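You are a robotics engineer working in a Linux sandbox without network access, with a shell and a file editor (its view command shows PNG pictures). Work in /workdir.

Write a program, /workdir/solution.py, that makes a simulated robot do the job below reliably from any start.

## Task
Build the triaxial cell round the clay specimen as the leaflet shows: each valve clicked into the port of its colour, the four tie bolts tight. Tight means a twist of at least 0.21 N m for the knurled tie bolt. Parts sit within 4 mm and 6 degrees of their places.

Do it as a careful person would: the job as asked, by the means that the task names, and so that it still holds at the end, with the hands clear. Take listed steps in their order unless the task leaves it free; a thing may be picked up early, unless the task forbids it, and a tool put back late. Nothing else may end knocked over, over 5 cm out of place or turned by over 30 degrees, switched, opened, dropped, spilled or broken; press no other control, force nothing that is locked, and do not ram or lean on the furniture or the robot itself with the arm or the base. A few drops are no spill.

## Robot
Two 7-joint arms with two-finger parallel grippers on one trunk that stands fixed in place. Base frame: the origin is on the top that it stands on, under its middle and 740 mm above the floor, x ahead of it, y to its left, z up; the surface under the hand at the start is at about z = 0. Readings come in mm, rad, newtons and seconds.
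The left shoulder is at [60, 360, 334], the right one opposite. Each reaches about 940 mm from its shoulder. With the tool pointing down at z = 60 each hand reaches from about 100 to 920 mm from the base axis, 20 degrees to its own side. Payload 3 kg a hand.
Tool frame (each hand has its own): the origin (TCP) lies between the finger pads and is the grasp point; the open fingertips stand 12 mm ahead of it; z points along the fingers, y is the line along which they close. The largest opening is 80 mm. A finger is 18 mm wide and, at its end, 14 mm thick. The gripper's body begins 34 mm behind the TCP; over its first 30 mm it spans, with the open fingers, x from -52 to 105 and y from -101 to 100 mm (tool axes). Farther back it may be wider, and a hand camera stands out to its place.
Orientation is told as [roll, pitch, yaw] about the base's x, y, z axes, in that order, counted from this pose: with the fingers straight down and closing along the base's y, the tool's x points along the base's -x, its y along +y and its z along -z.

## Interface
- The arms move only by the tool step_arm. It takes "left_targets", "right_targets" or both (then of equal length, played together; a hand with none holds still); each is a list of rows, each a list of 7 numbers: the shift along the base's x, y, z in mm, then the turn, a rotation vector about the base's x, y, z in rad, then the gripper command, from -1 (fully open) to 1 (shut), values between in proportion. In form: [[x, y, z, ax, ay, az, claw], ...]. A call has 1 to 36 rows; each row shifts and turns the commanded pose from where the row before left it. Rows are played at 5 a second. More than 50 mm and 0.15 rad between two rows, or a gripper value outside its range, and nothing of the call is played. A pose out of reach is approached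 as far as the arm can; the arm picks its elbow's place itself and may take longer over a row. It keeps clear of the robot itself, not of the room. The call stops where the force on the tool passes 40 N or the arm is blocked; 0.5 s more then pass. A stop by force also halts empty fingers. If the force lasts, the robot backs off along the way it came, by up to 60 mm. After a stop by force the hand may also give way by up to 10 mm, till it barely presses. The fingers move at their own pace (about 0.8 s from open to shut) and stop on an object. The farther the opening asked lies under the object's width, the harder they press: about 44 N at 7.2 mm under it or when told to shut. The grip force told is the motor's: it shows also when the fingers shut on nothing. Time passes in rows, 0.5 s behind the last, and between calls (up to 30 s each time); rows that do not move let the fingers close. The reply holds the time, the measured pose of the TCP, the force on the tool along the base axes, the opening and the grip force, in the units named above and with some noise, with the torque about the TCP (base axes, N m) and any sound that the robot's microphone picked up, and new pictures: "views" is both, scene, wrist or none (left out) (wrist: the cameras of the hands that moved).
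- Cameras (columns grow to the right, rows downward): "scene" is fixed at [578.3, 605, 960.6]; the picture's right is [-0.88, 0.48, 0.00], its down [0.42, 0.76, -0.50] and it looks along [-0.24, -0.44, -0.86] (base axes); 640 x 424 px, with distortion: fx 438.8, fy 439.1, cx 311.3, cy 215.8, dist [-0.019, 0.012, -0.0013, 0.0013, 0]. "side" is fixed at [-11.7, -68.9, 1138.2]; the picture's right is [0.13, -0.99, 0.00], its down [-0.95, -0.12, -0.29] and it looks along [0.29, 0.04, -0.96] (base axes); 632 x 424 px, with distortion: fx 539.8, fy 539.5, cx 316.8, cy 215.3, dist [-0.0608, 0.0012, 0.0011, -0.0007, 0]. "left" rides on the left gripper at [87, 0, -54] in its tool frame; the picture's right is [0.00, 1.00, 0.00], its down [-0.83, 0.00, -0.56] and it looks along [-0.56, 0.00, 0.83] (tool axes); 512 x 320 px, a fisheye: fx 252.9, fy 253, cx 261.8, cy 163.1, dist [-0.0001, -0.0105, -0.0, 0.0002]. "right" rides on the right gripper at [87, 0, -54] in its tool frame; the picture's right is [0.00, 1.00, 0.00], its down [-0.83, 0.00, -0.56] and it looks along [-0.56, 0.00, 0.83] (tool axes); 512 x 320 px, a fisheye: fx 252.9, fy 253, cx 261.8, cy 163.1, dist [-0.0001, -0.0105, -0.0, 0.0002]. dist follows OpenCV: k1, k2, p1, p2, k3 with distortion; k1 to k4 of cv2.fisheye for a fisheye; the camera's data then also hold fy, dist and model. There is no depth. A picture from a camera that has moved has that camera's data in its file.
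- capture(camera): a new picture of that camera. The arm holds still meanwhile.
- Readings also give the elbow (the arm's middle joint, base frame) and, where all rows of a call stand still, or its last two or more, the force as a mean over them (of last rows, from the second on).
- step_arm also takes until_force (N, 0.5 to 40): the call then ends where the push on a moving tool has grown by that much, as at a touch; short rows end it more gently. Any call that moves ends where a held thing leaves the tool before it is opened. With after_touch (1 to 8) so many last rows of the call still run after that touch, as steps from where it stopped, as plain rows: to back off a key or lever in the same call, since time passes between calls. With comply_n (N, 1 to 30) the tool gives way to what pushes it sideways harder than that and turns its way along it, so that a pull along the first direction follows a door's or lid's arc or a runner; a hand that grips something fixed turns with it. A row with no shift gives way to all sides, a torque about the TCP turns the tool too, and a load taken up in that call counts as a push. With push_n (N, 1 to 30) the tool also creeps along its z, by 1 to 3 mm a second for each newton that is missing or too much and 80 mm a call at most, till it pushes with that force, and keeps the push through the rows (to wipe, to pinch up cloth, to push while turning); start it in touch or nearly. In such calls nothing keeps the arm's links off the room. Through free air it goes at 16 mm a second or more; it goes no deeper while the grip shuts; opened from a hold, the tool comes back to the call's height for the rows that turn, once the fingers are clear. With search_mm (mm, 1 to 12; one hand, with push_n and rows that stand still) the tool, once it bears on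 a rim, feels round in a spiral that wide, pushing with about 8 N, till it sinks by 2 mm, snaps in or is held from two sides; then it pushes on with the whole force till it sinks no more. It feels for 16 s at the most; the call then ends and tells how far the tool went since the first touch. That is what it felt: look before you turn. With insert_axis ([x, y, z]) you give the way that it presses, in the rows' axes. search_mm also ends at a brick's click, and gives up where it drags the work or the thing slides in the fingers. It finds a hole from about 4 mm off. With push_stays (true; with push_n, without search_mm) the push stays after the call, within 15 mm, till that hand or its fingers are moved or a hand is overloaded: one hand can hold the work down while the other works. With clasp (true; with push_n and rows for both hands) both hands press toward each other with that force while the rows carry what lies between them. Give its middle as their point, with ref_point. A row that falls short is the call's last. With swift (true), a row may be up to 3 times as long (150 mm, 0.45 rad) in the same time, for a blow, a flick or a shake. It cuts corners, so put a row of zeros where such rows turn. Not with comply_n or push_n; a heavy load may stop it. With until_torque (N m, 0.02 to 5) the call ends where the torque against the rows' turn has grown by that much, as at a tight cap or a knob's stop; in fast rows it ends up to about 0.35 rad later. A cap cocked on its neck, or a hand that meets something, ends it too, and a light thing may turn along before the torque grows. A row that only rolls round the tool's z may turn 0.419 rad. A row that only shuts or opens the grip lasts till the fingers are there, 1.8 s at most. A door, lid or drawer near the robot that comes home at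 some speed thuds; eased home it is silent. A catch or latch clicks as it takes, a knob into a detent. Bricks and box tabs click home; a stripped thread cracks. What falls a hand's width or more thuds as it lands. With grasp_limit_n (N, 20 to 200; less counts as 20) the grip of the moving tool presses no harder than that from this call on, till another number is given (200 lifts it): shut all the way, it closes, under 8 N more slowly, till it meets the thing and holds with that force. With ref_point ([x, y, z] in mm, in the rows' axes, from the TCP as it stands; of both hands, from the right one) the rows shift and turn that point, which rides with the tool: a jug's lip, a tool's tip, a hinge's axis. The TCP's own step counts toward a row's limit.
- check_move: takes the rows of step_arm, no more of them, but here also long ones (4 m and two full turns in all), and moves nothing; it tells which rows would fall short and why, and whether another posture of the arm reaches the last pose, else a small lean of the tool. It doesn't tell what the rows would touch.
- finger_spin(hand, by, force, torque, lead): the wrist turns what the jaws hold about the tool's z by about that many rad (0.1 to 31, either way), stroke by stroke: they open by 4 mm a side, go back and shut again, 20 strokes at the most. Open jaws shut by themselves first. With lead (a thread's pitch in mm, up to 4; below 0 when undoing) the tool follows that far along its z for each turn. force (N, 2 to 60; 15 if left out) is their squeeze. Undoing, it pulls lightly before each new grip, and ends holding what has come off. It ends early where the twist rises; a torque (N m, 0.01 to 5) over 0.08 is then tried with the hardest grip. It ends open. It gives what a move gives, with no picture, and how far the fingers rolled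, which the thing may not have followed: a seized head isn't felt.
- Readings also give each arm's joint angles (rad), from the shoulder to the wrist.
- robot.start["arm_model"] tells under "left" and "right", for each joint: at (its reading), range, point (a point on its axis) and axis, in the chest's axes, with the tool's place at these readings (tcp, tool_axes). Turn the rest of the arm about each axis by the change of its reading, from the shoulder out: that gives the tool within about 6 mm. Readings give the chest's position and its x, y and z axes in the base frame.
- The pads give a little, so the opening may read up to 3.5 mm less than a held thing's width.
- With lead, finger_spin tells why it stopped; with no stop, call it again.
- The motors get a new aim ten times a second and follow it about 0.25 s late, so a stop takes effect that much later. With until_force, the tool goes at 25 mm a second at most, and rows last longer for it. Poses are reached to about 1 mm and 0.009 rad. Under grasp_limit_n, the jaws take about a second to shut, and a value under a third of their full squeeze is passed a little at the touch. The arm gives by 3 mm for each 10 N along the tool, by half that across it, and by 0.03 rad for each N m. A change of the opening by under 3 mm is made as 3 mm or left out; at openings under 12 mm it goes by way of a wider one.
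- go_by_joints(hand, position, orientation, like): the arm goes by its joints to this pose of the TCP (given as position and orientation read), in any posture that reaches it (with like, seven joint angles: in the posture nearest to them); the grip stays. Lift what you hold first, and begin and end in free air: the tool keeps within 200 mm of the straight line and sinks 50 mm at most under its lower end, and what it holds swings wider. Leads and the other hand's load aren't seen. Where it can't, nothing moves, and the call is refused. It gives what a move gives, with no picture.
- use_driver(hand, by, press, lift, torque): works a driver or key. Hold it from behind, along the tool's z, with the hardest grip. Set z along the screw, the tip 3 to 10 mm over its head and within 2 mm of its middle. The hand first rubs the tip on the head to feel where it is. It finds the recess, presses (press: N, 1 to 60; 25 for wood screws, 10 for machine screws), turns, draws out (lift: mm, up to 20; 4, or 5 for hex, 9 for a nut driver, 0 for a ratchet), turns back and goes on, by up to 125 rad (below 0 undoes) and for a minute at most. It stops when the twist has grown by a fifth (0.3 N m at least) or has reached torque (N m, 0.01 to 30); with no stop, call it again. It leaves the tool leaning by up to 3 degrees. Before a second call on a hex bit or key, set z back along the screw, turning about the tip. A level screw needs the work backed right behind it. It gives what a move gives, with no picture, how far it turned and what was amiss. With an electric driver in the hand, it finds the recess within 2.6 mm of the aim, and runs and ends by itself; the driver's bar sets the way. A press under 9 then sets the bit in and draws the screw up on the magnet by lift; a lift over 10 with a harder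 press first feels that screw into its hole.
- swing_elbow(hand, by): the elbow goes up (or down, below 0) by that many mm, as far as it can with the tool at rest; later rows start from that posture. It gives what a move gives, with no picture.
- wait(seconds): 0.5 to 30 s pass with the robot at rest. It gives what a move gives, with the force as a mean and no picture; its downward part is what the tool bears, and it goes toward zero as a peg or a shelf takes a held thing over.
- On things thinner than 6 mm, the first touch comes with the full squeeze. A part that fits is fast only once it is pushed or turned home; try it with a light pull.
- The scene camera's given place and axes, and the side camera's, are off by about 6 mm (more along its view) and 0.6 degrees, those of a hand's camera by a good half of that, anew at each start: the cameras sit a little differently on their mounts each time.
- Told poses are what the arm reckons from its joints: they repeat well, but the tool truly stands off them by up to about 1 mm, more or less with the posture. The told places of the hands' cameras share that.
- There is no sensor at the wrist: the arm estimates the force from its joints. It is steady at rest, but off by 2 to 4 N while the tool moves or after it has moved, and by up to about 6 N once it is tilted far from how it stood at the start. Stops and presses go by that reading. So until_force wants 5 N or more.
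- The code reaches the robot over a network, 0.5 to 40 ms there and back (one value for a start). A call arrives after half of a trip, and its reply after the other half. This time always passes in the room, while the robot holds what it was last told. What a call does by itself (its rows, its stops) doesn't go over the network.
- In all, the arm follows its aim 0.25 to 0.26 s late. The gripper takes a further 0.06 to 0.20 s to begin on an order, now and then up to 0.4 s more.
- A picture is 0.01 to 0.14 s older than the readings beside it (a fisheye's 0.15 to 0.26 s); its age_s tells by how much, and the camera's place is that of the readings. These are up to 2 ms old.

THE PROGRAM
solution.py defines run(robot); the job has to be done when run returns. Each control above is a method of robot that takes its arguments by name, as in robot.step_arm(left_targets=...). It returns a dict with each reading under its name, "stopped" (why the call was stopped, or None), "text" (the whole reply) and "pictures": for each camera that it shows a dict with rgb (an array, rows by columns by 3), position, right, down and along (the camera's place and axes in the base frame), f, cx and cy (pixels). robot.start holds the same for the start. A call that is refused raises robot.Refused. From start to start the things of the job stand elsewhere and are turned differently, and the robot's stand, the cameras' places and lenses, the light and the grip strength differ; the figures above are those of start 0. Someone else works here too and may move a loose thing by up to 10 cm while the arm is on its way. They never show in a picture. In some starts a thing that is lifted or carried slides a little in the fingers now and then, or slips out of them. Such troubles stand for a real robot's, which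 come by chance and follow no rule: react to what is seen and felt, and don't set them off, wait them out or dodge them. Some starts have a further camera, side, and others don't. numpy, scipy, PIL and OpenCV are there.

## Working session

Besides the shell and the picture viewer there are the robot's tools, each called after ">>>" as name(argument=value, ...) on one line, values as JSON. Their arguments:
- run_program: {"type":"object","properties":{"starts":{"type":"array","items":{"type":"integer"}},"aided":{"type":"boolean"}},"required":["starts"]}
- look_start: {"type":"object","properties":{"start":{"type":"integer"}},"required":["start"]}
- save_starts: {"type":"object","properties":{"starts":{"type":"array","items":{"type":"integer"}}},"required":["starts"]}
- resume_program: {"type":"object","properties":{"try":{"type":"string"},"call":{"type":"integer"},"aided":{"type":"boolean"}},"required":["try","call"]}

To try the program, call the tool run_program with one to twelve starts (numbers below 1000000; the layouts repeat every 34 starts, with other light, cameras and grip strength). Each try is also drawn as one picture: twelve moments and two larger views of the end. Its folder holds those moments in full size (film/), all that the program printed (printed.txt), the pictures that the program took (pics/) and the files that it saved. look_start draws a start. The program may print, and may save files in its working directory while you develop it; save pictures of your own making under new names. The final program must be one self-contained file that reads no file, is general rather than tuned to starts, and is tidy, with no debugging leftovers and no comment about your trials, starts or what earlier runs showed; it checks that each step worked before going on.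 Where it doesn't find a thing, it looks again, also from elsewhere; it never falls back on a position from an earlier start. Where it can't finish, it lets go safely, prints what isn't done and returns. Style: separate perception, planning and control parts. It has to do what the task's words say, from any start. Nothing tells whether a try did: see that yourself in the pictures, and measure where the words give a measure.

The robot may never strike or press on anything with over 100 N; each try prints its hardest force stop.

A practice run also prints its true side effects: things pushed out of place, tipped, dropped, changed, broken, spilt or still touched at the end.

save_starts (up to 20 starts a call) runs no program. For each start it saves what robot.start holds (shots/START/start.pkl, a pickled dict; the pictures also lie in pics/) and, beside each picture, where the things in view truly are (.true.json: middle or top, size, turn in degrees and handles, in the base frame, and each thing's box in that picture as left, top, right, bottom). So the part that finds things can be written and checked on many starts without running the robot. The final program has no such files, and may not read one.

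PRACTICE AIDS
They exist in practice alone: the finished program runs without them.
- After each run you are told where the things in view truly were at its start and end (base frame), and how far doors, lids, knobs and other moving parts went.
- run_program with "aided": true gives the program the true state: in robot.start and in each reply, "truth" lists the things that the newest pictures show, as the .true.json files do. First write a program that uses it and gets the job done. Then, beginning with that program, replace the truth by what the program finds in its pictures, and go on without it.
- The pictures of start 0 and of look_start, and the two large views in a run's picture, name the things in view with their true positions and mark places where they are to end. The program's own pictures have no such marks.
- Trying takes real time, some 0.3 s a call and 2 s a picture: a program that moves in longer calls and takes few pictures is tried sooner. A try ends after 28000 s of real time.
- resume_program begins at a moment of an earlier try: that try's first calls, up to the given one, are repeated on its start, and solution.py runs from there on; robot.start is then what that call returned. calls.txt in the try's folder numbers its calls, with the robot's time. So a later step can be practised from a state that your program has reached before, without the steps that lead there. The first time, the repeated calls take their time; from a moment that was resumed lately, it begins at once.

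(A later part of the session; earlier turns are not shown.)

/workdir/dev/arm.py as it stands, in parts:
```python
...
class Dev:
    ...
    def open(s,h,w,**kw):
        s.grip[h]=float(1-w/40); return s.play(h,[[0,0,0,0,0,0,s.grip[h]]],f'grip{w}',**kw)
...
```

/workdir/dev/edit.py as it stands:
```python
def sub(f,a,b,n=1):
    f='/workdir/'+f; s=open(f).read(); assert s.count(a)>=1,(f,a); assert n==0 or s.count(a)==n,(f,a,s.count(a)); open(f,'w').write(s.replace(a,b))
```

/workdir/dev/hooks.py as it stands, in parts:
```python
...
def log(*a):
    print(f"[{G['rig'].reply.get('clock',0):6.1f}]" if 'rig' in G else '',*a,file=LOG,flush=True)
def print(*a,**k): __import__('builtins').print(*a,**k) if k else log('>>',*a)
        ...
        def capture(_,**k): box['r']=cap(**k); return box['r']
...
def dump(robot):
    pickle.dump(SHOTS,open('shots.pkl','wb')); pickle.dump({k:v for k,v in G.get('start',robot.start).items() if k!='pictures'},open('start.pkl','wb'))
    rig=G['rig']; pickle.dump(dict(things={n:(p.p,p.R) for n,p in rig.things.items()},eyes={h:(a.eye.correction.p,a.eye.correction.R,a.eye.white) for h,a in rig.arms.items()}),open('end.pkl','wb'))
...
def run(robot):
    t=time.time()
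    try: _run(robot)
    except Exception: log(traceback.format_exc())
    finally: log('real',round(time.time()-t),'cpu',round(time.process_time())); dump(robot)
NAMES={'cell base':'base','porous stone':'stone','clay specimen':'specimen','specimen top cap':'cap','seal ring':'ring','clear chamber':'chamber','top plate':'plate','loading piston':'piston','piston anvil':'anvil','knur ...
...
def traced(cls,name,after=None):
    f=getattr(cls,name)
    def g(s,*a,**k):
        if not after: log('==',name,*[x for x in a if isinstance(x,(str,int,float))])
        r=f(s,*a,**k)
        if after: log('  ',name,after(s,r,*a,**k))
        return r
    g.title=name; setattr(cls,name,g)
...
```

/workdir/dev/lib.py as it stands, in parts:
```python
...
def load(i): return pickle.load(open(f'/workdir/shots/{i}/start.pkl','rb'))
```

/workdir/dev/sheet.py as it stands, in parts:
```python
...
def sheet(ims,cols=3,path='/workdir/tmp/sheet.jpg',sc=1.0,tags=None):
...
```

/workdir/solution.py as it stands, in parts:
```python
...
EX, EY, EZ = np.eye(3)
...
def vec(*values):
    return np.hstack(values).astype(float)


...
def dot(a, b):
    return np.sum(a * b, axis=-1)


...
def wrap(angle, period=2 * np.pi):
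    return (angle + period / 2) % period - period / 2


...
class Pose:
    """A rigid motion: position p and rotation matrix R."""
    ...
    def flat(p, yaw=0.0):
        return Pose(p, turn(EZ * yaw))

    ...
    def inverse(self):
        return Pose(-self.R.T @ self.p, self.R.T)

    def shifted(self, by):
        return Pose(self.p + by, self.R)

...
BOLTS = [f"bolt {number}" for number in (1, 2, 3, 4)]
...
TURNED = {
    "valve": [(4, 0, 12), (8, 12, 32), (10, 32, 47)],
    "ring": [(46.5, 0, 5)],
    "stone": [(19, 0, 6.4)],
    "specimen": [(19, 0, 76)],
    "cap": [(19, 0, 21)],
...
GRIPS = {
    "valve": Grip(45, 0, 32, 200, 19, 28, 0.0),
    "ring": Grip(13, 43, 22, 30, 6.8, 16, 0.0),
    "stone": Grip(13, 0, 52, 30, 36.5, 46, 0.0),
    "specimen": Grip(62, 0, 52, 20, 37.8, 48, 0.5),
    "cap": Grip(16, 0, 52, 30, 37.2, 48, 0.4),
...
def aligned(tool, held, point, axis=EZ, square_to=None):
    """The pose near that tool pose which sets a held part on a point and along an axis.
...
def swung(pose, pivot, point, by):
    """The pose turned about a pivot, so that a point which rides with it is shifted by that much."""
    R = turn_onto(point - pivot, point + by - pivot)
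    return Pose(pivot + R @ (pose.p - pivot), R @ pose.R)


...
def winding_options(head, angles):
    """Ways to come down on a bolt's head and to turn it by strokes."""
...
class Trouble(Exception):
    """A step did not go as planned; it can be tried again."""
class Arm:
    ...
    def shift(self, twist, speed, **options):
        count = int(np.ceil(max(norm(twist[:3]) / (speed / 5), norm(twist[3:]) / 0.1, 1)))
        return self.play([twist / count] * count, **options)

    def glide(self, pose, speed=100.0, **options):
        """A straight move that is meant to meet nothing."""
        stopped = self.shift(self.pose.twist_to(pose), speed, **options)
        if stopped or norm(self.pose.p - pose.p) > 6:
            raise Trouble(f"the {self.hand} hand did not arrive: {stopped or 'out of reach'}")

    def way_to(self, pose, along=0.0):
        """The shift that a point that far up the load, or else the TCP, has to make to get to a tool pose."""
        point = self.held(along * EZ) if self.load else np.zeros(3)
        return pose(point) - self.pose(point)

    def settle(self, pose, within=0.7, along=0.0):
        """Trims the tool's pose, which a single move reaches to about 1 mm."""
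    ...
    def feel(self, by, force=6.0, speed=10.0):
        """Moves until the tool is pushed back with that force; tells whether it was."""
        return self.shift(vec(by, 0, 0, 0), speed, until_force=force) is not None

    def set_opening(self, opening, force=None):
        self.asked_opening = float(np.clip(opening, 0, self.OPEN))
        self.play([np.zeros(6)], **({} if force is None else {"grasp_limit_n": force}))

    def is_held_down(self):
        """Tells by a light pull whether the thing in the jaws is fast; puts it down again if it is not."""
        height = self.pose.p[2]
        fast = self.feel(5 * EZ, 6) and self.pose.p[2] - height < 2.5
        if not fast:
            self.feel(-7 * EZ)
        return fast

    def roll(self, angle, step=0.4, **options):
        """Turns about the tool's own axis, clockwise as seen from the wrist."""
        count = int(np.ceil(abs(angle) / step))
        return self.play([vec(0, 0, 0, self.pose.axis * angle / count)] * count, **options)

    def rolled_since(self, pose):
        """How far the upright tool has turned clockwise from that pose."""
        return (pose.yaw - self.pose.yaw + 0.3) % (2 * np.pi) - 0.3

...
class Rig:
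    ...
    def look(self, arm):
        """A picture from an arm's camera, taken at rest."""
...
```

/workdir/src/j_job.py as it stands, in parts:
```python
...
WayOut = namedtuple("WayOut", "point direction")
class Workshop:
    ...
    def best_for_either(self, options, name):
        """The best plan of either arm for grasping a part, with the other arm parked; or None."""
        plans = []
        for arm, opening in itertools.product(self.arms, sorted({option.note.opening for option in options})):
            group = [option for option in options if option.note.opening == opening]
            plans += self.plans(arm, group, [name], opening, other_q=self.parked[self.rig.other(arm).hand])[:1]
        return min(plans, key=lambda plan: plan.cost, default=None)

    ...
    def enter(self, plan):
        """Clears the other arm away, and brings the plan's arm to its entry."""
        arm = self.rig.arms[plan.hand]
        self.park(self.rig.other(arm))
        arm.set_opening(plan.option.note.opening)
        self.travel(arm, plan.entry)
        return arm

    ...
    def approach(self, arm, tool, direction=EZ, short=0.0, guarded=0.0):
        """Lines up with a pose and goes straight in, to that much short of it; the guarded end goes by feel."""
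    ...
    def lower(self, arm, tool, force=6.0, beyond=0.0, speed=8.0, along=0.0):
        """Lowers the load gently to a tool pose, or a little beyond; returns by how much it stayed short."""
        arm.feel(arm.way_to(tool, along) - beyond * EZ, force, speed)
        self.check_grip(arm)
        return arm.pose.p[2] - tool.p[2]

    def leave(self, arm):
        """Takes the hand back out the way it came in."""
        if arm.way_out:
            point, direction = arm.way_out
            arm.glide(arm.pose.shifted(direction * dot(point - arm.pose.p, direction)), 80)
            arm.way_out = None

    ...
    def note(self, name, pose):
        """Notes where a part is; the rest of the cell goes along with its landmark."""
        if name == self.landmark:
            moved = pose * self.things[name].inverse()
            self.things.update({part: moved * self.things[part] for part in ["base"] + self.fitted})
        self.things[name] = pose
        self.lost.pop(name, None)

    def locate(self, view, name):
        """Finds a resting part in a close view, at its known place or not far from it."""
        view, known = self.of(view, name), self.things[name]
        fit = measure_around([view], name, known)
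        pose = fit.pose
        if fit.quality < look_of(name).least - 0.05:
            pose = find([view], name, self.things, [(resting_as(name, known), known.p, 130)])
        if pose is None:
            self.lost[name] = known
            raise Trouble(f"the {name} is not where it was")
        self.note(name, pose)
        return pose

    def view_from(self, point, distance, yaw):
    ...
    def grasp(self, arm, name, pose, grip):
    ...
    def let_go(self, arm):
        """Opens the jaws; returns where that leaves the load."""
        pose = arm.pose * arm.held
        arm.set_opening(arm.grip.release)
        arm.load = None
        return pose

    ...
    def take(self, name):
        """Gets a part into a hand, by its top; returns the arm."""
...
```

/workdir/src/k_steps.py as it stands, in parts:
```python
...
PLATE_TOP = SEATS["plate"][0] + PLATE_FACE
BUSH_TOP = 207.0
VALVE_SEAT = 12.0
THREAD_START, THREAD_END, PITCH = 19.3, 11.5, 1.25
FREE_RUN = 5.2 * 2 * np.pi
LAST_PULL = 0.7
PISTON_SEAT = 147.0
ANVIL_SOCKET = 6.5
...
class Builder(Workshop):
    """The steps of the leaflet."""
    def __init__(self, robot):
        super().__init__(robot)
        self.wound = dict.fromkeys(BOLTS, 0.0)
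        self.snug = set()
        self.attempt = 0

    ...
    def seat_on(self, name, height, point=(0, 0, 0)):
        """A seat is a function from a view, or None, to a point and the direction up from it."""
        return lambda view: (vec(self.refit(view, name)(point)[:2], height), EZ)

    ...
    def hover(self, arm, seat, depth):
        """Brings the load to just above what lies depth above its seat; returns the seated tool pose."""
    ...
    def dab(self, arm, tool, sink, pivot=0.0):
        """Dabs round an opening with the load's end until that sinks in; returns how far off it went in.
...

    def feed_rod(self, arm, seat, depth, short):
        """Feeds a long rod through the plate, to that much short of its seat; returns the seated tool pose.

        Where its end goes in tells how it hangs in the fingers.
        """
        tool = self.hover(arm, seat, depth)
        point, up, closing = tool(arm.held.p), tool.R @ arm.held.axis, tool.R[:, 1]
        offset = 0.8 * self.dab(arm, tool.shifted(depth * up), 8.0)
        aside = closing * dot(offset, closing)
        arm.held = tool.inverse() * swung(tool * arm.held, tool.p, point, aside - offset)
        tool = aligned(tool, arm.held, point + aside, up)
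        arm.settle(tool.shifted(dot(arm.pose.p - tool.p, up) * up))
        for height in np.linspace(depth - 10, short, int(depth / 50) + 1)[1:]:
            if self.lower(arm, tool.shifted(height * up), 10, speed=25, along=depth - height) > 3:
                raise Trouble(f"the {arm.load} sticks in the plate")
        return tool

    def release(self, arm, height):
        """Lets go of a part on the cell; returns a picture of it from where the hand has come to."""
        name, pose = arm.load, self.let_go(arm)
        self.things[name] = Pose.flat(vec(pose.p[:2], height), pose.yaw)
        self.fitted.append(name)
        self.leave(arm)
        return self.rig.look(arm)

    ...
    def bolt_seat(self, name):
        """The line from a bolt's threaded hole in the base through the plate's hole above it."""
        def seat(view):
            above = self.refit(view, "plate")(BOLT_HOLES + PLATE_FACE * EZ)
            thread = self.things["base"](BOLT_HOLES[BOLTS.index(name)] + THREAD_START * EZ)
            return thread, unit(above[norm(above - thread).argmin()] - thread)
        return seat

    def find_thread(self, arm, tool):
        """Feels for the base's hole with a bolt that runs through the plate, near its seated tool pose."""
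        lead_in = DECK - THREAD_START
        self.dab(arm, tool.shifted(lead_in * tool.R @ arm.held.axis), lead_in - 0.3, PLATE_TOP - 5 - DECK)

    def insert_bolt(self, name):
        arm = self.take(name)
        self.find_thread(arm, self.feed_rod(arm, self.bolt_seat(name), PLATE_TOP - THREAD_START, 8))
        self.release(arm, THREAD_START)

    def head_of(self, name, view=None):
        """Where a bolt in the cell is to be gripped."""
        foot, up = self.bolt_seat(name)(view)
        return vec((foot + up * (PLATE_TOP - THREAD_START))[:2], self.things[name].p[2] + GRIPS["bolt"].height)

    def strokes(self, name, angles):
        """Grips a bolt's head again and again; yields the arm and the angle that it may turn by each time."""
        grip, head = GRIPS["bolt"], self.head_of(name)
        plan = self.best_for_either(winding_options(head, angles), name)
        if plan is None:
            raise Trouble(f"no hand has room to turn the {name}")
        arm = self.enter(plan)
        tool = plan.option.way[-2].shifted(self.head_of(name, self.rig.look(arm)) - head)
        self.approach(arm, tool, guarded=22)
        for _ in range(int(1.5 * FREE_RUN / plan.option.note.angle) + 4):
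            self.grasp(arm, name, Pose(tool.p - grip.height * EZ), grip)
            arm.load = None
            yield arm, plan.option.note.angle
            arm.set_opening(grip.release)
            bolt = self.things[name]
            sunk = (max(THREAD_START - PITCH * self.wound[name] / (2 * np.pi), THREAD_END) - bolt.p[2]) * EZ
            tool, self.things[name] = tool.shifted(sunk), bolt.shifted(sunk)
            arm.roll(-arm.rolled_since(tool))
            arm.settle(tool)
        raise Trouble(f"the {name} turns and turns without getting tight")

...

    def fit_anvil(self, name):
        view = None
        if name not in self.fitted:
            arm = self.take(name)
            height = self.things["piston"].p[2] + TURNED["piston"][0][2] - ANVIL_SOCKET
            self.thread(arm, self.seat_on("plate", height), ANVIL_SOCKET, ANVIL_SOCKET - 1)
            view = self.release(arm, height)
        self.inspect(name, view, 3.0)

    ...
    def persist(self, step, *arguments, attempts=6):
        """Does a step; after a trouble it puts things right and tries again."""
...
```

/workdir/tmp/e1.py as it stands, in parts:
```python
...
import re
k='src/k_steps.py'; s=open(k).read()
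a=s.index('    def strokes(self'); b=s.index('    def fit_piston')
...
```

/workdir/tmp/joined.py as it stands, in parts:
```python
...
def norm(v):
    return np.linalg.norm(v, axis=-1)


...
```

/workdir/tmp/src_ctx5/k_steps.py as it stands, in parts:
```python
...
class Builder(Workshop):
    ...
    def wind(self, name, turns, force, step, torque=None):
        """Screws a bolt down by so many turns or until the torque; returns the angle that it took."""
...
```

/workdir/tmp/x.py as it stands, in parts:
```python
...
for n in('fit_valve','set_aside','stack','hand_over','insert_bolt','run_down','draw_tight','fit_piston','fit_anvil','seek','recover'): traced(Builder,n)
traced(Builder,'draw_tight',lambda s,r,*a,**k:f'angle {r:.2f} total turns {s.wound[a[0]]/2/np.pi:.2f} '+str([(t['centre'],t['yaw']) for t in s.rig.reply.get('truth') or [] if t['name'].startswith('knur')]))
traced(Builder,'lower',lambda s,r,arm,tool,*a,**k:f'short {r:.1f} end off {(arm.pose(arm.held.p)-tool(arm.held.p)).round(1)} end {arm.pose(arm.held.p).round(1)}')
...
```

```bash
cd /workdir; sed -n 124,156p src/d2_looks.py | cut -c1-170; python3 - <<'E'
import pickle,numpy as np,cv2,sys
S=pickle.load(open('/workdir/runs/022_start28/shots.pkl','rb'))
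tiles=[]
for i,s in enumerate(S):
    t=[t for t in s['truth'] or [] if t['name']=='specimen top cap']
    if not t: continue
    p=s['pic']; d=np.array(t[0]['centre'])+[0,0,10]-p['position']; r=np.linalg.norm(d)
    if r>175: continue
    x,y,z=d@p['right'],d@p['down'],d@p['along']; th=np.arctan2(np.hypot(x,y),z); k=p['f']*th/np.hypot(x,y)
    h=int(253*26/r); im=cv2.getRectSubPix(p['rgb'],(2*h,2*h),(p['cx']+k*x,p['cy']+k*y)); tiles.append(cv2.resize(im,(260,260),interpolation=cv2.INTER_CUBIC)); print(i,s['tag'],round(r))
cv2.imwrite('tmp/sheet.jpg',np.hstack(tiles[:4])[...,::-1])
E
```

```text
def make_looks():
    ring = [("red", circle(43, 3, 16)), ("not red", circle(31, 3, 8)), edge_clue([(46.5, 3), (39.5, 3)])]
    stone = [("cream", circle(12, 6, 6)), ("not cream", circle(28, 6, 8)), edge_clue([(19, 6.4)], spacing=5)]
    specimen = [("brown", circle(12, 70, 6)), ("brown", circle(12, 8, 6)), edge_clue([(19, 76)], spacing=5)]
    cap = [edge_clue([(19, 21)], spacing=6), edge_clue([(8.85, 21)], spacing=4), ("grey", circle(13, 21, 6))]
    chamber = [edge_clue([(46, z)], spacing=12) for z in (115.7, 25, 140)]
    bolt = [("yellow", circle(8, 185, 6)), edge_clue([(14, 191)], spacing=4)]
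    anvil = [("dark", circle(7, 16, 6)), ("not dark", circle(28, 11, 8))]
    return {
        "base": base_look(),
        "plate": plate_look(),
        "leaflet": leaflet_look(),
        "tray": block_look("tray", [], grid((0, -10, 115, -115), (40, -40), 8)),
        "valve stand": block_look("valve stand", [(4.8, p) for p in grid((-57, -19, 19, 57), 0, 22)],
                                  grid((0, -78, 78), (13, -13), 22)),
        "bolt rack": block_look("bolt rack", [], grid((0, -115, 115, 60, -60), (20, -20), 50)),
        **{f"valve {colour}": valve_look(colour) for colour in COLOURS},
        "ring": Look([upright(ring, 17), upright(ring)], [(46.5, 4.7), (39.9, 4.7)]),
        "stone": Look([upright(stone, 17), upright(stone)], [(19, 6.4), (19, 0)]),
        "specimen": Look([upright(specimen), on_its_side("specimen", painted("brown", 19, 0, 76))],
                         [(19, 76), (19, 0)], [(19, 0, 76)]),
        "cap": Look([upright(cap), on_its_head("cap", cap[2:]), on_its_side("cap")],
                    [(19, 21), (8.85, 21), (19, 0)], [(19, 0, 21)]),
        "chamber": Look([upright(chamber)], [(46, z) for z in (0, 25, 35.5, 105.7, 115.7, 140)], [(46, 0, 140)], least=0.4),
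        "bolt": Look([upright(bolt, 6), on_its_side("bolt", painted("yellow", 13, 171, 191), 0.06)],
                     [(13.75, 191), (13.75, 175)], [(13.75, 175, 191), (4, 0, 167)]),
        "piston": Look([upright([edge_clue([(5.5, 114.5)], spacing=2)], 6), on_its_side("piston")],
                       [(4.5, 115), (6, 113.5)], [(6, 3, 113)]),
        "anvil": Look([upright(anvil + [edge_clue([(12.5, 20)], spacing=4)]), on_its_head("anvil", anvil),
                       on_its_side("anvil", painted("dark", 13, 0, 22))],
                      [(13, 0), (13, 19.5), (10.5, 22)], [(13, 0, 19.5)]),
    }
42 aim 171
48 aim 165
49 aim 142
50 release 162
58 aim 145
59 aim 119
60 release 139
77 pick 151
78 aim 99
79 aim 98
80 release 120
86 aim 161
87 aim 136
88 release 159
```

View /workdir/tmp/sheet.jpg

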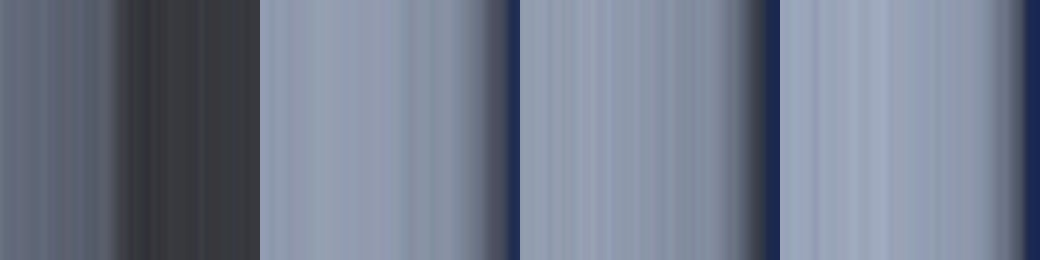

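```bash
cd /workdir; cat > tmp/e2.py <<'E'
import sys; sys.path.insert(0,'dev')
from edit import sub
k='src/k_steps.py'; s=open(k).read()
a=s.index('    def strokes(self'); b=s.index('    def fit_anvil')
s=s[:a]+'''    def sink(self, name, by):
        """Notes that a bolt has gone down by that much."""
        bolt = self.things[name]
        self.things[name] = bolt.shifted(-min(by, bolt.p[2] - THREAD_END) * EZ)

    def sound(self, arm, name, tool):
        """Feels with the shut fingertips for a bolt's head, which may be lower than thought."""
        on_head = tool.shifted((TURNED["bolt"][1][2] - GRIPS["bolt"].height + FINGERTIP) * EZ)
        arm.set_opening(0, 20)
        self.approach(arm, on_head, short=THREAD_START - self.things[name].p[2] + 6)
        if not arm.feel(-18 * EZ):
            raise Trouble(f"the head of the {name} is not there")
        lower_by = on_head.p[2] - arm.pose.p[2]
        arm.glide(arm.pose.shifted(8 * EZ))
        arm.set_opening(GRIPS["bolt"].release)
        if abs(lower_by) > 1.5:
            self.sink(name, lower_by)

    def strokes(self, name, angles, sounding=False):
        """Grips a bolt's head again and again; yields the arm and the angle that it may turn by each time."""
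        grip, head = GRIPS["bolt"], self.head_of(name)
        plan = self.best_for_either(winding_options(head, angles), name)
        if plan is None:
            raise Trouble(f"no hand has room to turn the {name}")
        arm = self.enter(plan)
        aimed = plan.option.way[-2].shifted(self.head_of(name, self.rig.look(arm)) - head)

        def tool():
            return Pose(vec(aimed.p[:2], self.things[name].p[2] + grip.height), aimed.R)

        if sounding:
            self.sound(arm, name, tool())
        self.approach(arm, tool(), guarded=22)
        arm.way_out = WayOut(plan.option.way[-1].p, EZ)
        for _ in range(int(7 * np.pi / plan.option.note.angle) + 9):
            self.grasp(arm, name, Pose(tool().p - grip.height * EZ), grip)
            arm.load = None
            yield arm, plan.option.note.angle
            arm.set_opening(grip.release)
            arm.roll(-arm.rolled_since(aimed))
            arm.settle(tool())
        raise Trouble(f"the {name} turns and turns without getting tight")

    def take_hand_off(self, arm):
        arm.set_opening(arm.grip.release)
        self.leave(arm)

    def run_down(self, name):
        """Starts a bolt in its thread, which a light pull proves, and screws it nearly home."""
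        for count, (arm, stroke) in enumerate(self.strokes(name, (4.4, 3.2, 2.0), sounding=True)):
            to_go = (self.things[name].p[2] - NEARLY_HOME) / LEAD
            stroke = np.clip(to_go, 0.3, stroke)
            arm.shift(vec(0, 0, -0.7 if name in self.caught else -1.5, 0, 0, 0), 10)
            if arm.roll(stroke):
                raise Trouble(f"the {name} does not turn")
            height = arm.pose.p[2]
            if name in self.caught or arm.is_held_down():
                self.caught.add(name)
                self.sink(name, stroke * LEAD)
                if to_go - stroke < 0.3:
                    return self.take_hand_off(arm)
            elif count < 3:
                self.sink(name, height - arm.pose.p[2])
            else:
                arm.load = name
                self.find_thread(arm, arm.pose.shifted((THREAD_START - self.things[name].p[2]) * EZ))
                self.let_go(arm)
                self.sink(name, self.things[name].p[2] - THREAD_START)
                raise Trouble(f"the {name} has not caught its thread")

    def draw_tight(self, name):
        """Turns a bolt until it resists two new grips at once, so that the fingers slip on it.

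        That takes well over the twist asked for.  Returns the angle that it turned without resisting.
        """
        given, firm = 0.0, 0
        for arm, stroke in self.strokes(name, (2.0,) if name in self.snug else (3.8, 2.6, 2.0)):
            turned, resisted = arm.wind(stroke - LAST_PULL, 0.12)
            if resisted:
                arm.roll(LAST_PULL, 0.12)
            self.sink(name, turned * LEAD)
            given, firm = given + turned, firm + 1 if resisted and turned < AT_ONCE else 0
            if firm == 2:
                self.snug.add(name)
                self.take_hand_off(arm)
                return given

    def tighten(self):
        """Runs the bolts down and draws them tight crosswise, round by round, until none gives any more."""
        for name in BOLTS:
            self.persist(self.run_down, name, attempts=4)
        for _ in range(5):
            if max([self.persist(self.draw_tight, name, attempts=4) for name in BOLTS]) < 2 * AT_ONCE:
                return
        print("The bolts still gave a little in the last round.")

    def fit_piston(self, name):
        """Pushes the piston through the bush, in which it rubs, down into the cap's recess."""
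        arm = self.take(name)
        tool = self.start_rod(arm, self.seat_on("plate", PISTON_SEAT), BUSH_TOP - PISTON_SEAT, 5.0)
        for height in (38, 20, 9):
            if arm.shift(vec(arm.way_to(tool.shifted(height * EZ), BUSH_TOP - PISTON_SEAT - height - 20), 0, 0, 0), 15):
                raise Trouble("the piston sticks in the bush")
            arm.log_state()
        self.lower(arm, tool, 6, beyond=6, speed=5)
        for _ in range(2):
            if arm.pose.p[2] > tool.p[2] + 1:
                arm.shift(vec(0, 0, tool.p[2] - arm.pose.p[2], 0, 0, 0), 5)
                arm.log_state()
        if arm.pose.p[2] > tool.p[2] + 3:
            raise Trouble("the piston does not reach the cap's recess")
        self.release(arm, (arm.pose * arm.held).p[2])

'''+s[b:]
a=s.index('    def feed_rod(self'); b=s.index('    def release(')
s=s[:a]+'''    def start_rod(self, arm, seat, depth, sink):
        """Starts a long rod into its hole in the plate and stands it straight; returns the seated tool pose.

        Where its end goes in tells how it hangs in the fingers.
        """
        tool = self.hover(arm, seat, depth)
        point, up, closing = tool(arm.held.p), tool.R @ arm.held.axis, tool.R[:, 1]
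        offset = 0.8 * self.dab(arm, tool.shifted(depth * up), sink)
        aside = closing * dot(offset, closing)
        arm.held = tool.inverse() * swung(tool * arm.held, tool.p, point, aside - offset)
        tool = aligned(tool, arm.held, point + aside, up)
        arm.settle(tool.shifted(dot(arm.pose.p - tool.p, up) * up))
        return tool

'''+s[b:]
open(k,'w').write(s)
sub(k,'''        self.find_thread(arm, self.feed_rod(arm, self.bolt_seat(name), PLATE_TOP - THREAD_START, 8))
''','''        depth = PLATE_TOP - THREAD_START
        tool = self.start_rod(arm, self.bolt_seat(name), depth, 8.0)
        for height in np.linspace(depth - 10, 8, 4)[1:]:
            if self.lower(arm, tool.shifted(height * tool.R @ arm.held.axis), 10, speed=25, along=depth - height) > 3:
                raise Trouble(f"the {name} sticks in the plate")
        self.find_thread(arm, tool)
''')
sub(k,'''THREAD_START, THREAD_END, PITCH = 19.3, 11.5, 1.25
FREE_RUN = 5.2 * 2 * np.pi
LAST_PULL = 0.7
''','''THREAD_START, NEARLY_HOME, THREAD_END = 19.3, 12.7, 11.5
LEAD = 1.25 / (2 * np.pi)
LAST_PULL, AT_ONCE = 0.7, 0.6
FINGERTIP = 12.0
''')
sub(k,'''        self.wound = dict.fromkeys(BOLTS, 0.0)
        self.snug = set()
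''','''        self.caught, self.snug = set(), set()
''')
sub(k,'''    def fit_anvil(self, name):
        view = None
''','''    def fit_anvil(self, name):
        view = None
''')
sub('src/j_job.py','''        if name == self.landmark:
            moved =''','''        if name == self.landmark == "plate":
            pose = Pose.flat(pose.p, self.things[name].yaw + wrap(pose.yaw - self.things[name].yaw, np.pi / 2))
        if name == self.landmark:
            moved =''')
sub('src/j_job.py','''        self.note(name, pose)
        return pose
''','''        self.note(name, pose)
        return self.things[name]
''')
s=open('tmp/x.py').read()
s=s.replace("total turns {s.wound[a[0]]/2/np.pi:.2f} ","z {s.things[a[0]].p[2]:.1f} ")
s+='''
_sink=Builder.sink
def _sink2(s,n,by):
    if sys._getframe(1).f_code.co_name=='sound': log('    sound moves',n,round(by,1))
    _sink(s,n,by)
Builder.sink=_sink2
traced(Builder,'sound',lambda s,r,arm,n,tool:f'{n} z {s.things[n].p[2]:.1f} felt {arm.pose.p[2]-8-203:.1f}')
traced(Builder,'inspect',lambda s,r,n,view,*a:f'{n} ok')
'''
open('tmp/x.py','w').write(s)
s=open('dev/hooks.py').read()
s=s.replace("    finally: log('real'","""    try:
        T={}
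        for cam in('scene','side','left','right'):
            try: r=robot.capture(camera=cam)
            except Exception: continue
            for t in r.get('truth') or []: T[t['name'],tuple(t['centre'])]=t
        pickle.dump(list(T.values()),open('truth_end.pkl','wb'))
    finally: log('real'""")
open('dev/hooks.py','w').write(s)
E
python3 tmp/e2.py; grep -n "FINGERTIP\|^TIP" src/*.py | head; ./build.sh dev/hooks.py tmp/x.py; python3 -m pyflakes solution.py 2>/dev/null | head; python3 - <<'E'
import pickle
S=pickle.load(open('/workdir/runs/025_start28/shots.pkl','rb')); print([ (t['name']) for t in S[5]['truth']])
E
free -m; ls -la runs/022_start28/shots.pkl
```

```text
src/k_steps.py:10:FINGERTIP = 12.0
src/k_steps.py:224:        on_head = tool.shifted((TURNED["bolt"][1][2] - GRIPS["bolt"].height + FINGERTIP) * EZ)
2548 solution.py
['cell base', 'porous stone', 'porous stone', 'clay specimen', 'specimen top cap', 'seal ring', 'clear chamber', 'top plate', 'loading piston', 'piston anvil', 'red valve', 'blue valve', 'green valve', 'yellow valve', 'knurled tie bolt', 'knurled tie bolt']
               total        used        free      shared  buff/cache   available
Mem:            3984         380        3451          13         375        3604
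Swap:              0           0           0
-rw-r--r-- 1 agent agent 57602816 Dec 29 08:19 runs/022_start28/shots.pkl
```

>>> run_program(starts=[1,2,3,46,5,6,7,8], aided=true)

```text
start 1: the program crashed; ended at 325 s after 216 calls; force stops 0; side effects: wj red valve is still touched; picture: runs/026_start1/film.png
truly, at the start (base frame, mm): cell base middle [405.0, 182.0, 22.0], turned 5.0 degrees; porous stone middle [255.0, 380.0, 20.0], turned -90.0 degrees; porous stone middle [255.0, 310.0, 20.0], turned -90.0 degrees; clay specimen middle [216.0, 586.0, 38.0], turned -108.0 degrees; specimen top cap middle [223.0, 132.0, 11.0], turned -169.0 degrees; seal ring middle [255.0, 475.0, 20.0], turned -90.0 degrees; clear chamber middle [471.0, 467.0, 70.0], turned -9.0 degrees; top plate middle [370.0, -3.0, 23.0], turned -78.0 degrees; loading piston middle [319.0, -148.0, 64.0], turned -90.0 degrees; piston anvil middle [302.0, -270.0, 11.0], turned 90.0 degrees; red valve middle [153.0, 126.0, 9.0], turned 64.0 degrees; blue valve middle [167.0, 295.0, 9.0], turned 114.0 degrees; green valve middle [231.0, -169.0, 9.0], turned -79.0 degrees; yellow valve middle [188.0, -111.0, 9.0], turned -132.0 degrees; knurled tie bolt middle [369.0, -148.0, 102.0], turned -90.0 degrees; knurled tie bolt middle [419.0, -148.0, 102.0], turned -90.0 degrees
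truly, at the end (base frame, mm): cell base middle [405.0, 182.0, 22.0], turned 5.0 degrees; porous stone middle [255.0, 380.0, 20.0], turned -90.0 degrees; porous stone middle [255.0, 310.0, 20.0], turned -90.0 degrees; clay specimen middle [216.0, 586.0, 38.0], turned -108.0 degrees; specimen top cap middle [223.0, 132.0, 11.0], turned -169.0 degrees; seal ring middle [255.0, 475.0, 20.0], turned -90.0 degrees; clear chamber middle [471.0, 467.0, 70.0], turned -9.0 degrees; top plate middle [370.0, -3.0, 23.0], turned -78.0 degrees; loading piston middle [319.0, -148.0, 64.0], turned -90.0 degrees; piston anvil middle [302.0, -270.0, 11.0], turned 90.0 degrees; red valve middle [354.0, 110.0, 81.0], turned -177.0 degrees; blue valve middle [167.0, 295.0, 9.0], turned 114.0 degrees; green valve middle [231.0, -169.0, 9.0], turned -79.0 degrees; yellow valve middle [188.0, -111.0, 9.0], turned -132.0 degrees; knurled tie bolt middle [369.0, -148.0, 102.0], turned -90.0 degrees; knurled tie bolt middle [419.0, -148.0, 102.0], turned -90.0 degrees
Traceback (most recent call last):
  File "solution.py", line 2432, in run
    finally: log('real',round(time.time()-t),'cpu',round(time.process_time())); dump(robot)
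                              ~~~~~~~~~~~^~
TypeError: unsupported operand type(s) for -: 'float' and 'dict'

start 2: the program crashed; ended at 470 s after 336 calls; force stops 0; side effects: wj blue valve is still touched; picture: runs/026_start2/film.png
truly, at the start (base frame, mm): cell base middle [331.0, 38.0, 22.0], turned -89.0 degrees; porous stone middle [206.0, 259.0, 20.0], turned -98.0 degrees; porous stone middle [196.0, 190.0, 20.0], turned -98.0 degrees; clay specimen middle [360.0, 388.0, 38.0], turned 140.0 degrees; specimen top cap middle [409.0, 174.0, 11.0], turned 46.0 degrees; seal ring middle [219.0, 353.0, 20.0], turned -98.0 degrees; clear chamber middle [428.0, 276.0, 70.0], turned -2.0 degrees; top plate middle [390.0, -138.0, 23.0], turned -85.0 degrees; loading piston middle [316.0, -396.0, 64.0], turned -86.0 degrees; piston anvil middle [421.0, -291.0, 11.0], turned -123.0 degrees; red valve middle [180.0, 7.0, 9.0], turned -126.0 degrees; blue valve middle [489.0, -2.0, 9.0], turned -41.0 degrees; green valve middle [505.0, -257.0, 9.0], turned -57.0 degrees; yellow valve middle [489.0, -160.0, 9.0], turned 171.0 degrees; knurled tie bolt middle [366.0, -393.0, 102.0], turned -86.0 degrees; knurled tie bolt middle [415.0, -390.0, 102.0], turned -86.0 degrees
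truly, at the end (base frame, mm): cell base middle [331.0, 38.0, 22.0], turned -89.0 degrees; porous stone middle [206.0, 259.0, 20.0], turned -98.0 degrees; porous stone middle [196.0, 190.0, 20.0], turned -98.0 degrees; clay specimen middle [360.0, 388.0, 38.0], turned 140.0 degrees; specimen top cap middle [409.0, 174.0, 11.0], turned 46.0 degrees; seal ring middle [219.0, 353.0, 20.0], turned -98.0 degrees; clear chamber middle [428.0, 276.0, 70.0], turned -2.0 degrees; top plate middle [390.0, -138.0, 23.0], turned -85.0 degrees; loading piston middle [316.0, -396.0, 64.0], turned -86.0 degrees; piston anvil middle [421.0, -291.0, 11.0], turned -123.0 degrees; red valve middle [262.0, 94.0, 35.0], turned -148.0 degrees; blue valve middle [263.0, 56.0, 79.0], turned -105.0 degrees; green valve middle [264.0, 18.0, 36.0], turned -165.0 degrees; yellow valve middle [489.0, -160.0, 9.0], turned 171.0 degrees; knurled tie bolt middle [366.0, -393.0, 102.0], turned -86.0 degrees; knurled tie bolt middle [415.0, -390.0, 102.0], turned -86.0 degrees
Traceback (most recent call last):
  File "solution.py", line 2432, in run
    finally: log('real',round(time.time()-t),'cpu',round(time.process_time())); dump(robot)
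                              ~~~~~~~~~~~^~
TypeError: unsupported operand type(s) for -: 'float' and 'dict'

start 3: the program crashed; ended at 669 s after 490 calls; force stops 0; side effects: wj blue valve is still touched; picture: runs/026_start3/film.png
truly, at the start (base frame, mm): cell base middle [368.0, -62.0, 22.0], turned -89.0 degrees; porous stone middle [174.0, 141.0, 20.0], turned -72.0 degrees; porous stone middle [196.0, 75.0, 20.0], turned -72.0 degrees; clay specimen middle [342.0, 148.0, 38.0], turned 25.0 degrees; specimen top cap middle [312.0, 264.0, 11.0], turned -68.0 degrees; seal ring middle [144.0, 232.0, 20.0], turned -72.0 degrees; clear chamber middle [519.0, 271.0, 70.0], turned 5.0 degrees; top plate middle [389.0, -233.0, 23.0], turned -107.0 degrees; loading piston middle [317.0, -465.0, 64.0], turned -77.0 degrees; piston anvil middle [593.0, -321.0, 11.0], turned 19.0 degrees; red valve middle [398.0, -351.0, 9.0], turned -95.0 degrees; blue valve middle [158.0, -250.0, 9.0], turned 112.0 degrees; green valve middle [483.0, -207.0, 9.0], turned 64.0 degrees; yellow valve middle [201.0, -76.0, 9.0], turned -176.0 degrees; knurled tie bolt middle [365.0, -454.0, 102.0], turned -77.0 degrees; knurled tie bolt middle [414.0, -442.0, 102.0], turned -77.0 degrees
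truly, at the end (base frame, mm): cell base middle [368.0, -62.0, 22.0], turned -89.0 degrees; porous stone middle [174.0, 141.0, 20.0], turned -72.0 degrees; porous stone middle [196.0, 75.0, 20.0], turned -72.0 degrees; clay specimen middle [342.0, 148.0, 38.0], turned 25.0 degrees; specimen top cap middle [312.0, 264.0, 11.0], turned -68.0 degrees; seal ring middle [144.0, 232.0, 20.0], turned -72.0 degrees; clear chamber middle [519.0, 271.0, 70.0], turned 5.0 degrees; top plate middle [389.0, -233.0, 23.0], turned -107.0 degrees; loading piston middle [317.0, -465.0, 64.0], turned -77.0 degrees; piston anvil middle [593.0, -321.0, 11.0], turned 19.0 degrees; red valve middle [299.0, -7.0, 35.0], turned 178.0 degrees; blue valve middle [301.0, -45.0, 81.0], turned -135.0 degrees; green valve middle [301.0, -83.0, 35.0], turned 103.0 degrees; yellow valve middle [301.0, -120.0, 35.0], turned 166.0 degrees; knurled tie bolt middle [365.0, -454.0, 102.0], turned -77.0 degrees; knurled tie bolt middle [414.0, -442.0, 102.0], turned -77.0 degrees
Traceback (most recent call last):
  File "solution.py", line 2432, in run
    finally: log('real',round(time.time()-t),'cpu',round(time.process_time())); dump(robot)
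                              ~~~~~~~~~~~^~
TypeError: unsupported operand type(s) for -: 'float' and 'dict'

start 46: the program crashed; ended at 985 s after 3105 calls; force stops 0; side effects: none; picture: runs/026_start46/film.png
truly, at the start (base frame, mm): cell base middle [369.0, 27.0, 22.0], turned -91.0 degrees; porous stone middle [233.0, 267.0, 20.0], turned -79.0 degrees; porous stone middle [246.0, 198.0, 20.0], turned -79.0 degrees; clay specimen middle [341.0, 146.0, 38.0], turned -85.0 degrees; specimen top cap middle [431.0, 350.0, 11.0], turned -98.0 degrees; seal ring middle [215.0, 360.0, 20.0], turned -79.0 degrees; clear chamber middle [473.0, 244.0, 70.0], turned -93.0 degrees; top plate middle [430.0, -195.0, 23.0], turned -120.0 degrees; loading piston middle [308.0, -412.0, 64.0], turned -75.0 degrees; piston anvil middle [280.0, -210.0, 11.0], turned -136.0 degrees; red valve middle [259.0, 9.0, 9.0], turned 40.0 degrees; blue valve middle [177.0, -386.0, 9.0], turned -2.0 degrees; green valve middle [169.0, 1.0, 9.0], turned -157.0 degrees; yellow valve middle [196.0, -75.0, 9.0], turned 165.0 degrees; knurled tie bolt middle [357.0, -399.0, 102.0], turned -75.0 degrees; knurled tie bolt middle [405.0, -386.0, 102.0], turned -75.0 degrees
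truly, at the end (base frame, mm): cell base middle [369.0, 27.0, 22.0], turned -91.0 degrees; porous stone middle [233.0, 267.0, 20.0], turned -79.0 degrees; porous stone middle [246.0, 198.0, 20.0], turned -79.0 degrees; clay specimen middle [341.0, 146.0, 38.0], turned -85.0 degrees; specimen top cap middle [431.0, 350.0, 11.0], turned -98.0 degrees; seal ring middle [215.0, 360.0, 20.0], turned -79.0 degrees; clear chamber middle [473.0, 244.0, 70.0], turned -93.0 degrees; top plate middle [430.0, -195.0, 23.0], turned -120.0 degrees; loading piston middle [308.0, -412.0, 64.0], turned -75.0 degrees; piston anvil middle [280.0, -210.0, 11.0], turned -136.0 degrees; red valve middle [302.0, 85.0, 35.0], turned -164.0 degrees; blue valve middle [177.0, -386.0, 9.0], turned -2.0 degrees; green valve middle [169.0, 1.0, 9.0], turned -157.0 degrees; yellow valve middle [196.0, -75.0, 9.0], turned 165.0 degrees; knurled tie bolt middle [405.0, -386.0, 102.0], turned -75.0 degrees; knurled tie bolt middle [453.0, -374.0, 102.0], turned -75.0 degrees
Traceback (most recent call last):
  File "solution.py", line 2432, in run
    finally: log('real',round(time.time()-t),'cpu',round(time.process_time())); dump(robot)
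                              ~~~~~~~~~~~^~
TypeError: unsupported operand type(s) for -: 'float' and 'dict'

start 5: the program crashed; ended at 394 s after 267 calls; force stops 0; side effects: wj red valve is still touched; picture: runs/026_start5/film.png
truly, at the start (base frame, mm): cell base middle [314.0, 40.0, 22.0], turned -95.0 degrees; porous stone middle [263.0, 315.0, 20.0], turned -81.0 degrees; porous stone middle [274.0, 246.0, 20.0], turned -81.0 degrees; clay specimen middle [141.0, 85.0, 38.0], turned -120.0 degrees; specimen top cap middle [548.0, 409.0, 11.0], turned 173.0 degrees; seal ring middle [249.0, 409.0, 20.0], turned -81.0 degrees; clear chamber middle [452.0, 335.0, 70.0], turned 107.0 degrees; top plate middle [430.0, -163.0, 23.0], turned 0.0 degrees; loading piston middle [238.0, -354.0, 64.0], turned -85.0 degrees; piston anvil middle [339.0, -109.0, 11.0], turned -30.0 degrees; red valve middle [212.0, -201.0, 9.0], turned 135.0 degrees; blue valve middle [496.0, 7.0, 9.0], turned 101.0 degrees; green valve middle [295.0, -166.0, 9.0], turned 25.0 degrees; yellow valve middle [165.0, -284.0, 9.0], turned -166.0 degrees; knurled tie bolt middle [288.0, -350.0, 102.0], turned -85.0 degrees; knurled tie bolt middle [338.0, -346.0, 102.0], turned -85.0 degrees
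truly, at the end (base frame, mm): cell base middle [314.0, 40.0, 22.0], turned -95.0 degrees; porous stone middle [263.0, 315.0, 20.0], turned -81.0 degrees; porous stone middle [274.0, 246.0, 20.0], turned -81.0 degrees; clay specimen middle [141.0, 85.0, 38.0], turned -120.0 degrees; specimen top cap middle [548.0, 409.0, 11.0], turned 173.0 degrees; seal ring middle [249.0, 409.0, 20.0], turned -81.0 degrees; clear chamber middle [452.0, 335.0, 70.0], turned 107.0 degrees; top plate middle [430.0, -163.0, 23.0], turned 0.0 degrees; loading piston middle [238.0, -354.0, 64.0], turned -85.0 degrees; piston anvil middle [339.0, -109.0, 11.0], turned -30.0 degrees; red valve middle [253.0, 104.0, 80.0], turned -44.0 degrees; blue valve middle [248.0, 64.0, 35.0], turned -165.0 degrees; green valve middle [295.0, -166.0, 9.0], turned 25.0 degrees; yellow valve middle [165.0, -284.0, 9.0], turned -166.0 degrees; knurled tie bolt middle [288.0, -350.0, 102.0], turned -85.0 degrees; knurled tie bolt middle [338.0, -346.0, 102.0], turned -85.0 degrees
Traceback (most recent call last):
  File "solution.py", line 2432, in run
    finally: log('real',round(time.time()-t),'cpu',round(time.process_time())); dump(robot)
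                              ~~~~~~~~~~~^~
TypeError: unsupported operand type(s) for -: 'float' and 'dict'

start 6: the program crashed; ended at 333 s after 223 calls; force stops 0; side effects: wj blue valve is still touched; picture: runs/026_start6/film.png
truly, at the start (base frame, mm): cell base middle [295.0, 110.0, 22.0], turned 88.0 degrees; porous stone middle [278.0, 365.0, 20.0], turned -84.0 degrees; porous stone middle [286.0, 295.0, 20.0], turned -84.0 degrees; clay specimen middle [140.0, 267.0, 38.0], turned 75.0 degrees; specimen top cap middle [464.0, 459.0, 11.0], turned -76.0 degrees; seal ring middle [269.0, 459.0, 20.0], turned -84.0 degrees; clear chamber middle [431.0, 279.0, 70.0], turned -149.0 degrees; top plate middle [386.0, -78.0, 23.0], turned 175.0 degrees; loading piston middle [329.0, -319.0, 64.0], turned -67.0 degrees; piston anvil middle [471.0, 36.0, 11.0], turned 10.0 degrees; red valve middle [232.0, -209.0, 9.0], turned -109.0 degrees; blue valve middle [487.0, 133.0, 9.0], turned -110.0 degrees; green valve middle [147.0, -60.0, 9.0], turned 165.0 degrees; yellow valve middle [486.0, -127.0, 9.0], turned 71.0 degrees; knurled tie bolt middle [375.0, -300.0, 102.0], turned -67.0 degrees; knurled tie bolt middle [421.0, -281.0, 102.0], turned -67.0 degrees
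truly, at the end (base frame, mm): cell base middle [295.0, 110.0, 22.0], turned 88.0 degrees; porous stone middle [278.0, 365.0, 20.0], turned -84.0 degrees; porous stone middle [286.0, 295.0, 20.0], turned -84.0 degrees; clay specimen middle [140.0, 267.0, 38.0], turned 75.0 degrees; specimen top cap middle [464.0, 459.0, 11.0], turned -76.0 degrees; seal ring middle [269.0, 459.0, 20.0], turned -84.0 degrees; clear chamber middle [431.0, 279.0, 70.0], turned -149.0 degrees; top plate middle [386.0, -78.0, 23.0], turned 175.0 degrees; loading piston middle [329.0, -319.0, 64.0], turned -67.0 degrees; piston anvil middle [471.0, 36.0, 11.0], turned 10.0 degrees; red valve middle [232.0, -209.0, 9.0], turned -109.0 degrees; blue valve middle [362.0, 88.0, 80.0], turned 167.0 degrees; green valve middle [147.0, -60.0, 9.0], turned 165.0 degrees; yellow valve middle [365.0, 164.0, 35.0], turned 180.0 degrees; knurled tie bolt middle [375.0, -300.0, 102.0], turned -67.0 degrees; knurled tie bolt middle [421.0, -281.0, 102.0], turned -67.0 degrees
Traceback (most recent call last):
  File "solution.py", line 2432, in run
    finally: log('real',round(time.time()-t),'cpu',round(time.process_time())); dump(robot)
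                              ~~~~~~~~~~~^~
TypeError: unsupported operand type(s) for -: 'float' and 'dict'

start 7: the program crashed; ended at 333 s after 225 calls; force stops 0; side effects: wj yellow valve is still touched; picture: runs/026_start7/film.png
truly, at the start (base frame, mm): cell base middle [408.0, 158.0, 22.0], turned -77.0 degrees; porous stone middle [282.0, 405.0, 20.0], turned -81.0 degrees; porous stone middle [294.0, 335.0, 20.0], turned -81.0 degrees; clay specimen middle [179.0, 351.0, 38.0], turned 8.0 degrees; specimen top cap middle [431.0, 555.0, 11.0], turned 160.0 degrees; seal ring middle [267.0, 498.0, 20.0], turned -81.0 degrees; clear chamber middle [455.0, 367.0, 70.0], turned -156.0 degrees; top plate middle [410.0, -50.0, 23.0], turned -99.0 degrees; loading piston middle [207.0, -235.0, 64.0], turned -105.0 degrees; piston anvil middle [418.0, -164.0, 11.0], turned 86.0 degrees; red valve middle [210.0, 253.0, 9.0], turned 139.0 degrees; blue valve middle [264.0, 193.0, 9.0], turned 130.0 degrees; green valve middle [481.0, -278.0, 9.0], turned -117.0 degrees; yellow valve middle [531.0, -101.0, 9.0], turned -61.0 degrees; knurled tie bolt middle [256.0, -248.0, 102.0], turned -105.0 degrees; knurled tie bolt middle [304.0, -260.0, 102.0], turned -105.0 degrees
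truly, at the end (base frame, mm): cell base middle [408.0, 158.0, 22.0], turned -77.0 degrees; porous stone middle [282.0, 405.0, 20.0], turned -81.0 degrees; porous stone middle [294.0, 335.0, 20.0], turned -81.0 degrees; clay specimen middle [179.0, 351.0, 38.0], turned 8.0 degrees; specimen top cap middle [431.0, 555.0, 11.0], turned 160.0 degrees; seal ring middle [267.0, 498.0, 20.0], turned -81.0 degrees; clear chamber middle [455.0, 367.0, 70.0], turned -156.0 degrees; top plate middle [410.0, -50.0, 23.0], turned -99.0 degrees; loading piston middle [207.0, -235.0, 64.0], turned -105.0 degrees; piston anvil middle [418.0, -164.0, 11.0], turned 86.0 degrees; red valve middle [210.0, 253.0, 9.0], turned 139.0 degrees; blue valve middle [338.0, 162.0, 35.0], turned -135.0 degrees; green valve middle [481.0, -278.0, 9.0], turned -117.0 degrees; yellow valve middle [354.0, 88.0, 81.0], turned 168.0 degrees; knurled tie bolt middle [256.0, -248.0, 102.0], turned -105.0 degrees; knurled tie bolt middle [304.0, -260.0, 102.0], turned -105.0 degrees
Traceback (most recent call last):
  File "solution.py", line 2432, in run
    finally: log('real',round(time.time()-t),'cpu',round(time.process_time())); dump(robot)
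                              ~~~~~~~~~~~^~
TypeError: unsupported operand type(s) for -: 'float' and 'dict'

start 8: the program crashed; ended at 381 s after 263 calls; force stops 0; side effects: wj green valve is still touched; picture: runs/026_start8/film.png
truly, at the start (base frame, mm): cell base middle [337.0, -152.0, 22.0], turned 10.0 degrees; porous stone middle [186.0, 96.0, 20.0], turned -106.0 degrees; porous stone middle [167.0, 28.0, 20.0], turned -106.0 degrees; clay specimen middle [478.0, -49.0, 38.0], turned 78.0 degrees; specimen top cap middle [324.0, 9.0, 11.0], turned -120.0 degrees; seal ring middle [212.0, 187.0, 20.0], turned -106.0 degrees; clear chamber middle [435.0, 183.0, 70.0], turned -12.0 degrees; top plate middle [435.0, -341.0, 23.0], turned 97.0 degrees; loading piston middle [251.0, -513.0, 64.0], turned -91.0 degrees; piston anvil middle [272.0, -615.0, 11.0], turned 156.0 degrees; red valve middle [304.0, -454.0, 9.0], turned -99.0 degrees; blue valve middle [192.0, -150.0, 9.0], turned -169.0 degrees; green valve middle [181.0, -214.0, 9.0], turned -166.0 degrees; yellow valve middle [319.0, -389.0, 9.0], turned -6.0 degrees; knurled tie bolt middle [301.0, -514.0, 102.0], turned -91.0 degrees; knurled tie bolt middle [351.0, -514.0, 102.0], turned -91.0 degrees
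truly, at the end (base frame, mm): cell base middle [337.0, -152.0, 22.0], turned 10.0 degrees; porous stone middle [186.0, 96.0, 20.0], turned -106.0 degrees; porous stone middle [167.0, 28.0, 20.0], turned -106.0 degrees; clay specimen middle [478.0, -49.0, 38.0], turned 78.0 degrees; specimen top cap middle [324.0, 9.0, 11.0], turned -120.0 degrees; seal ring middle [212.0, 187.0, 20.0], turned -106.0 degrees; clear chamber middle [435.0, 183.0, 70.0], turned -12.0 degrees; top plate middle [435.0, -341.0, 23.0], turned 97.0 degrees; loading piston middle [251.0, -513.0, 64.0], turned -91.0 degrees; piston anvil middle [272.0, -615.0, 11.0], turned 156.0 degrees; red valve middle [304.0, -454.0, 9.0], turned -99.0 degrees; blue valve middle [330.0, -222.0, 35.0], turned -77.0 degrees; green valve middle [367.0, -216.0, 80.0], turned -163.0 degrees; yellow valve middle [319.0, -389.0, 9.0], turned -6.0 degrees; knurled tie bolt middle [301.0, -514.0, 102.0], turned -91.0 degrees; knurled tie bolt middle [351.0, -514.0, 102.0], turned -91.0 degrees
Traceback (most recent call last):
  File "solution.py", line 2432, in run
    finally: log('real',round(time.time()-t),'cpu',round(time.process_time())); dump(robot)
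                              ~~~~~~~~~~~^~
TypeError: unsupported operand type(s) for -: 'float' and 'dict'
```

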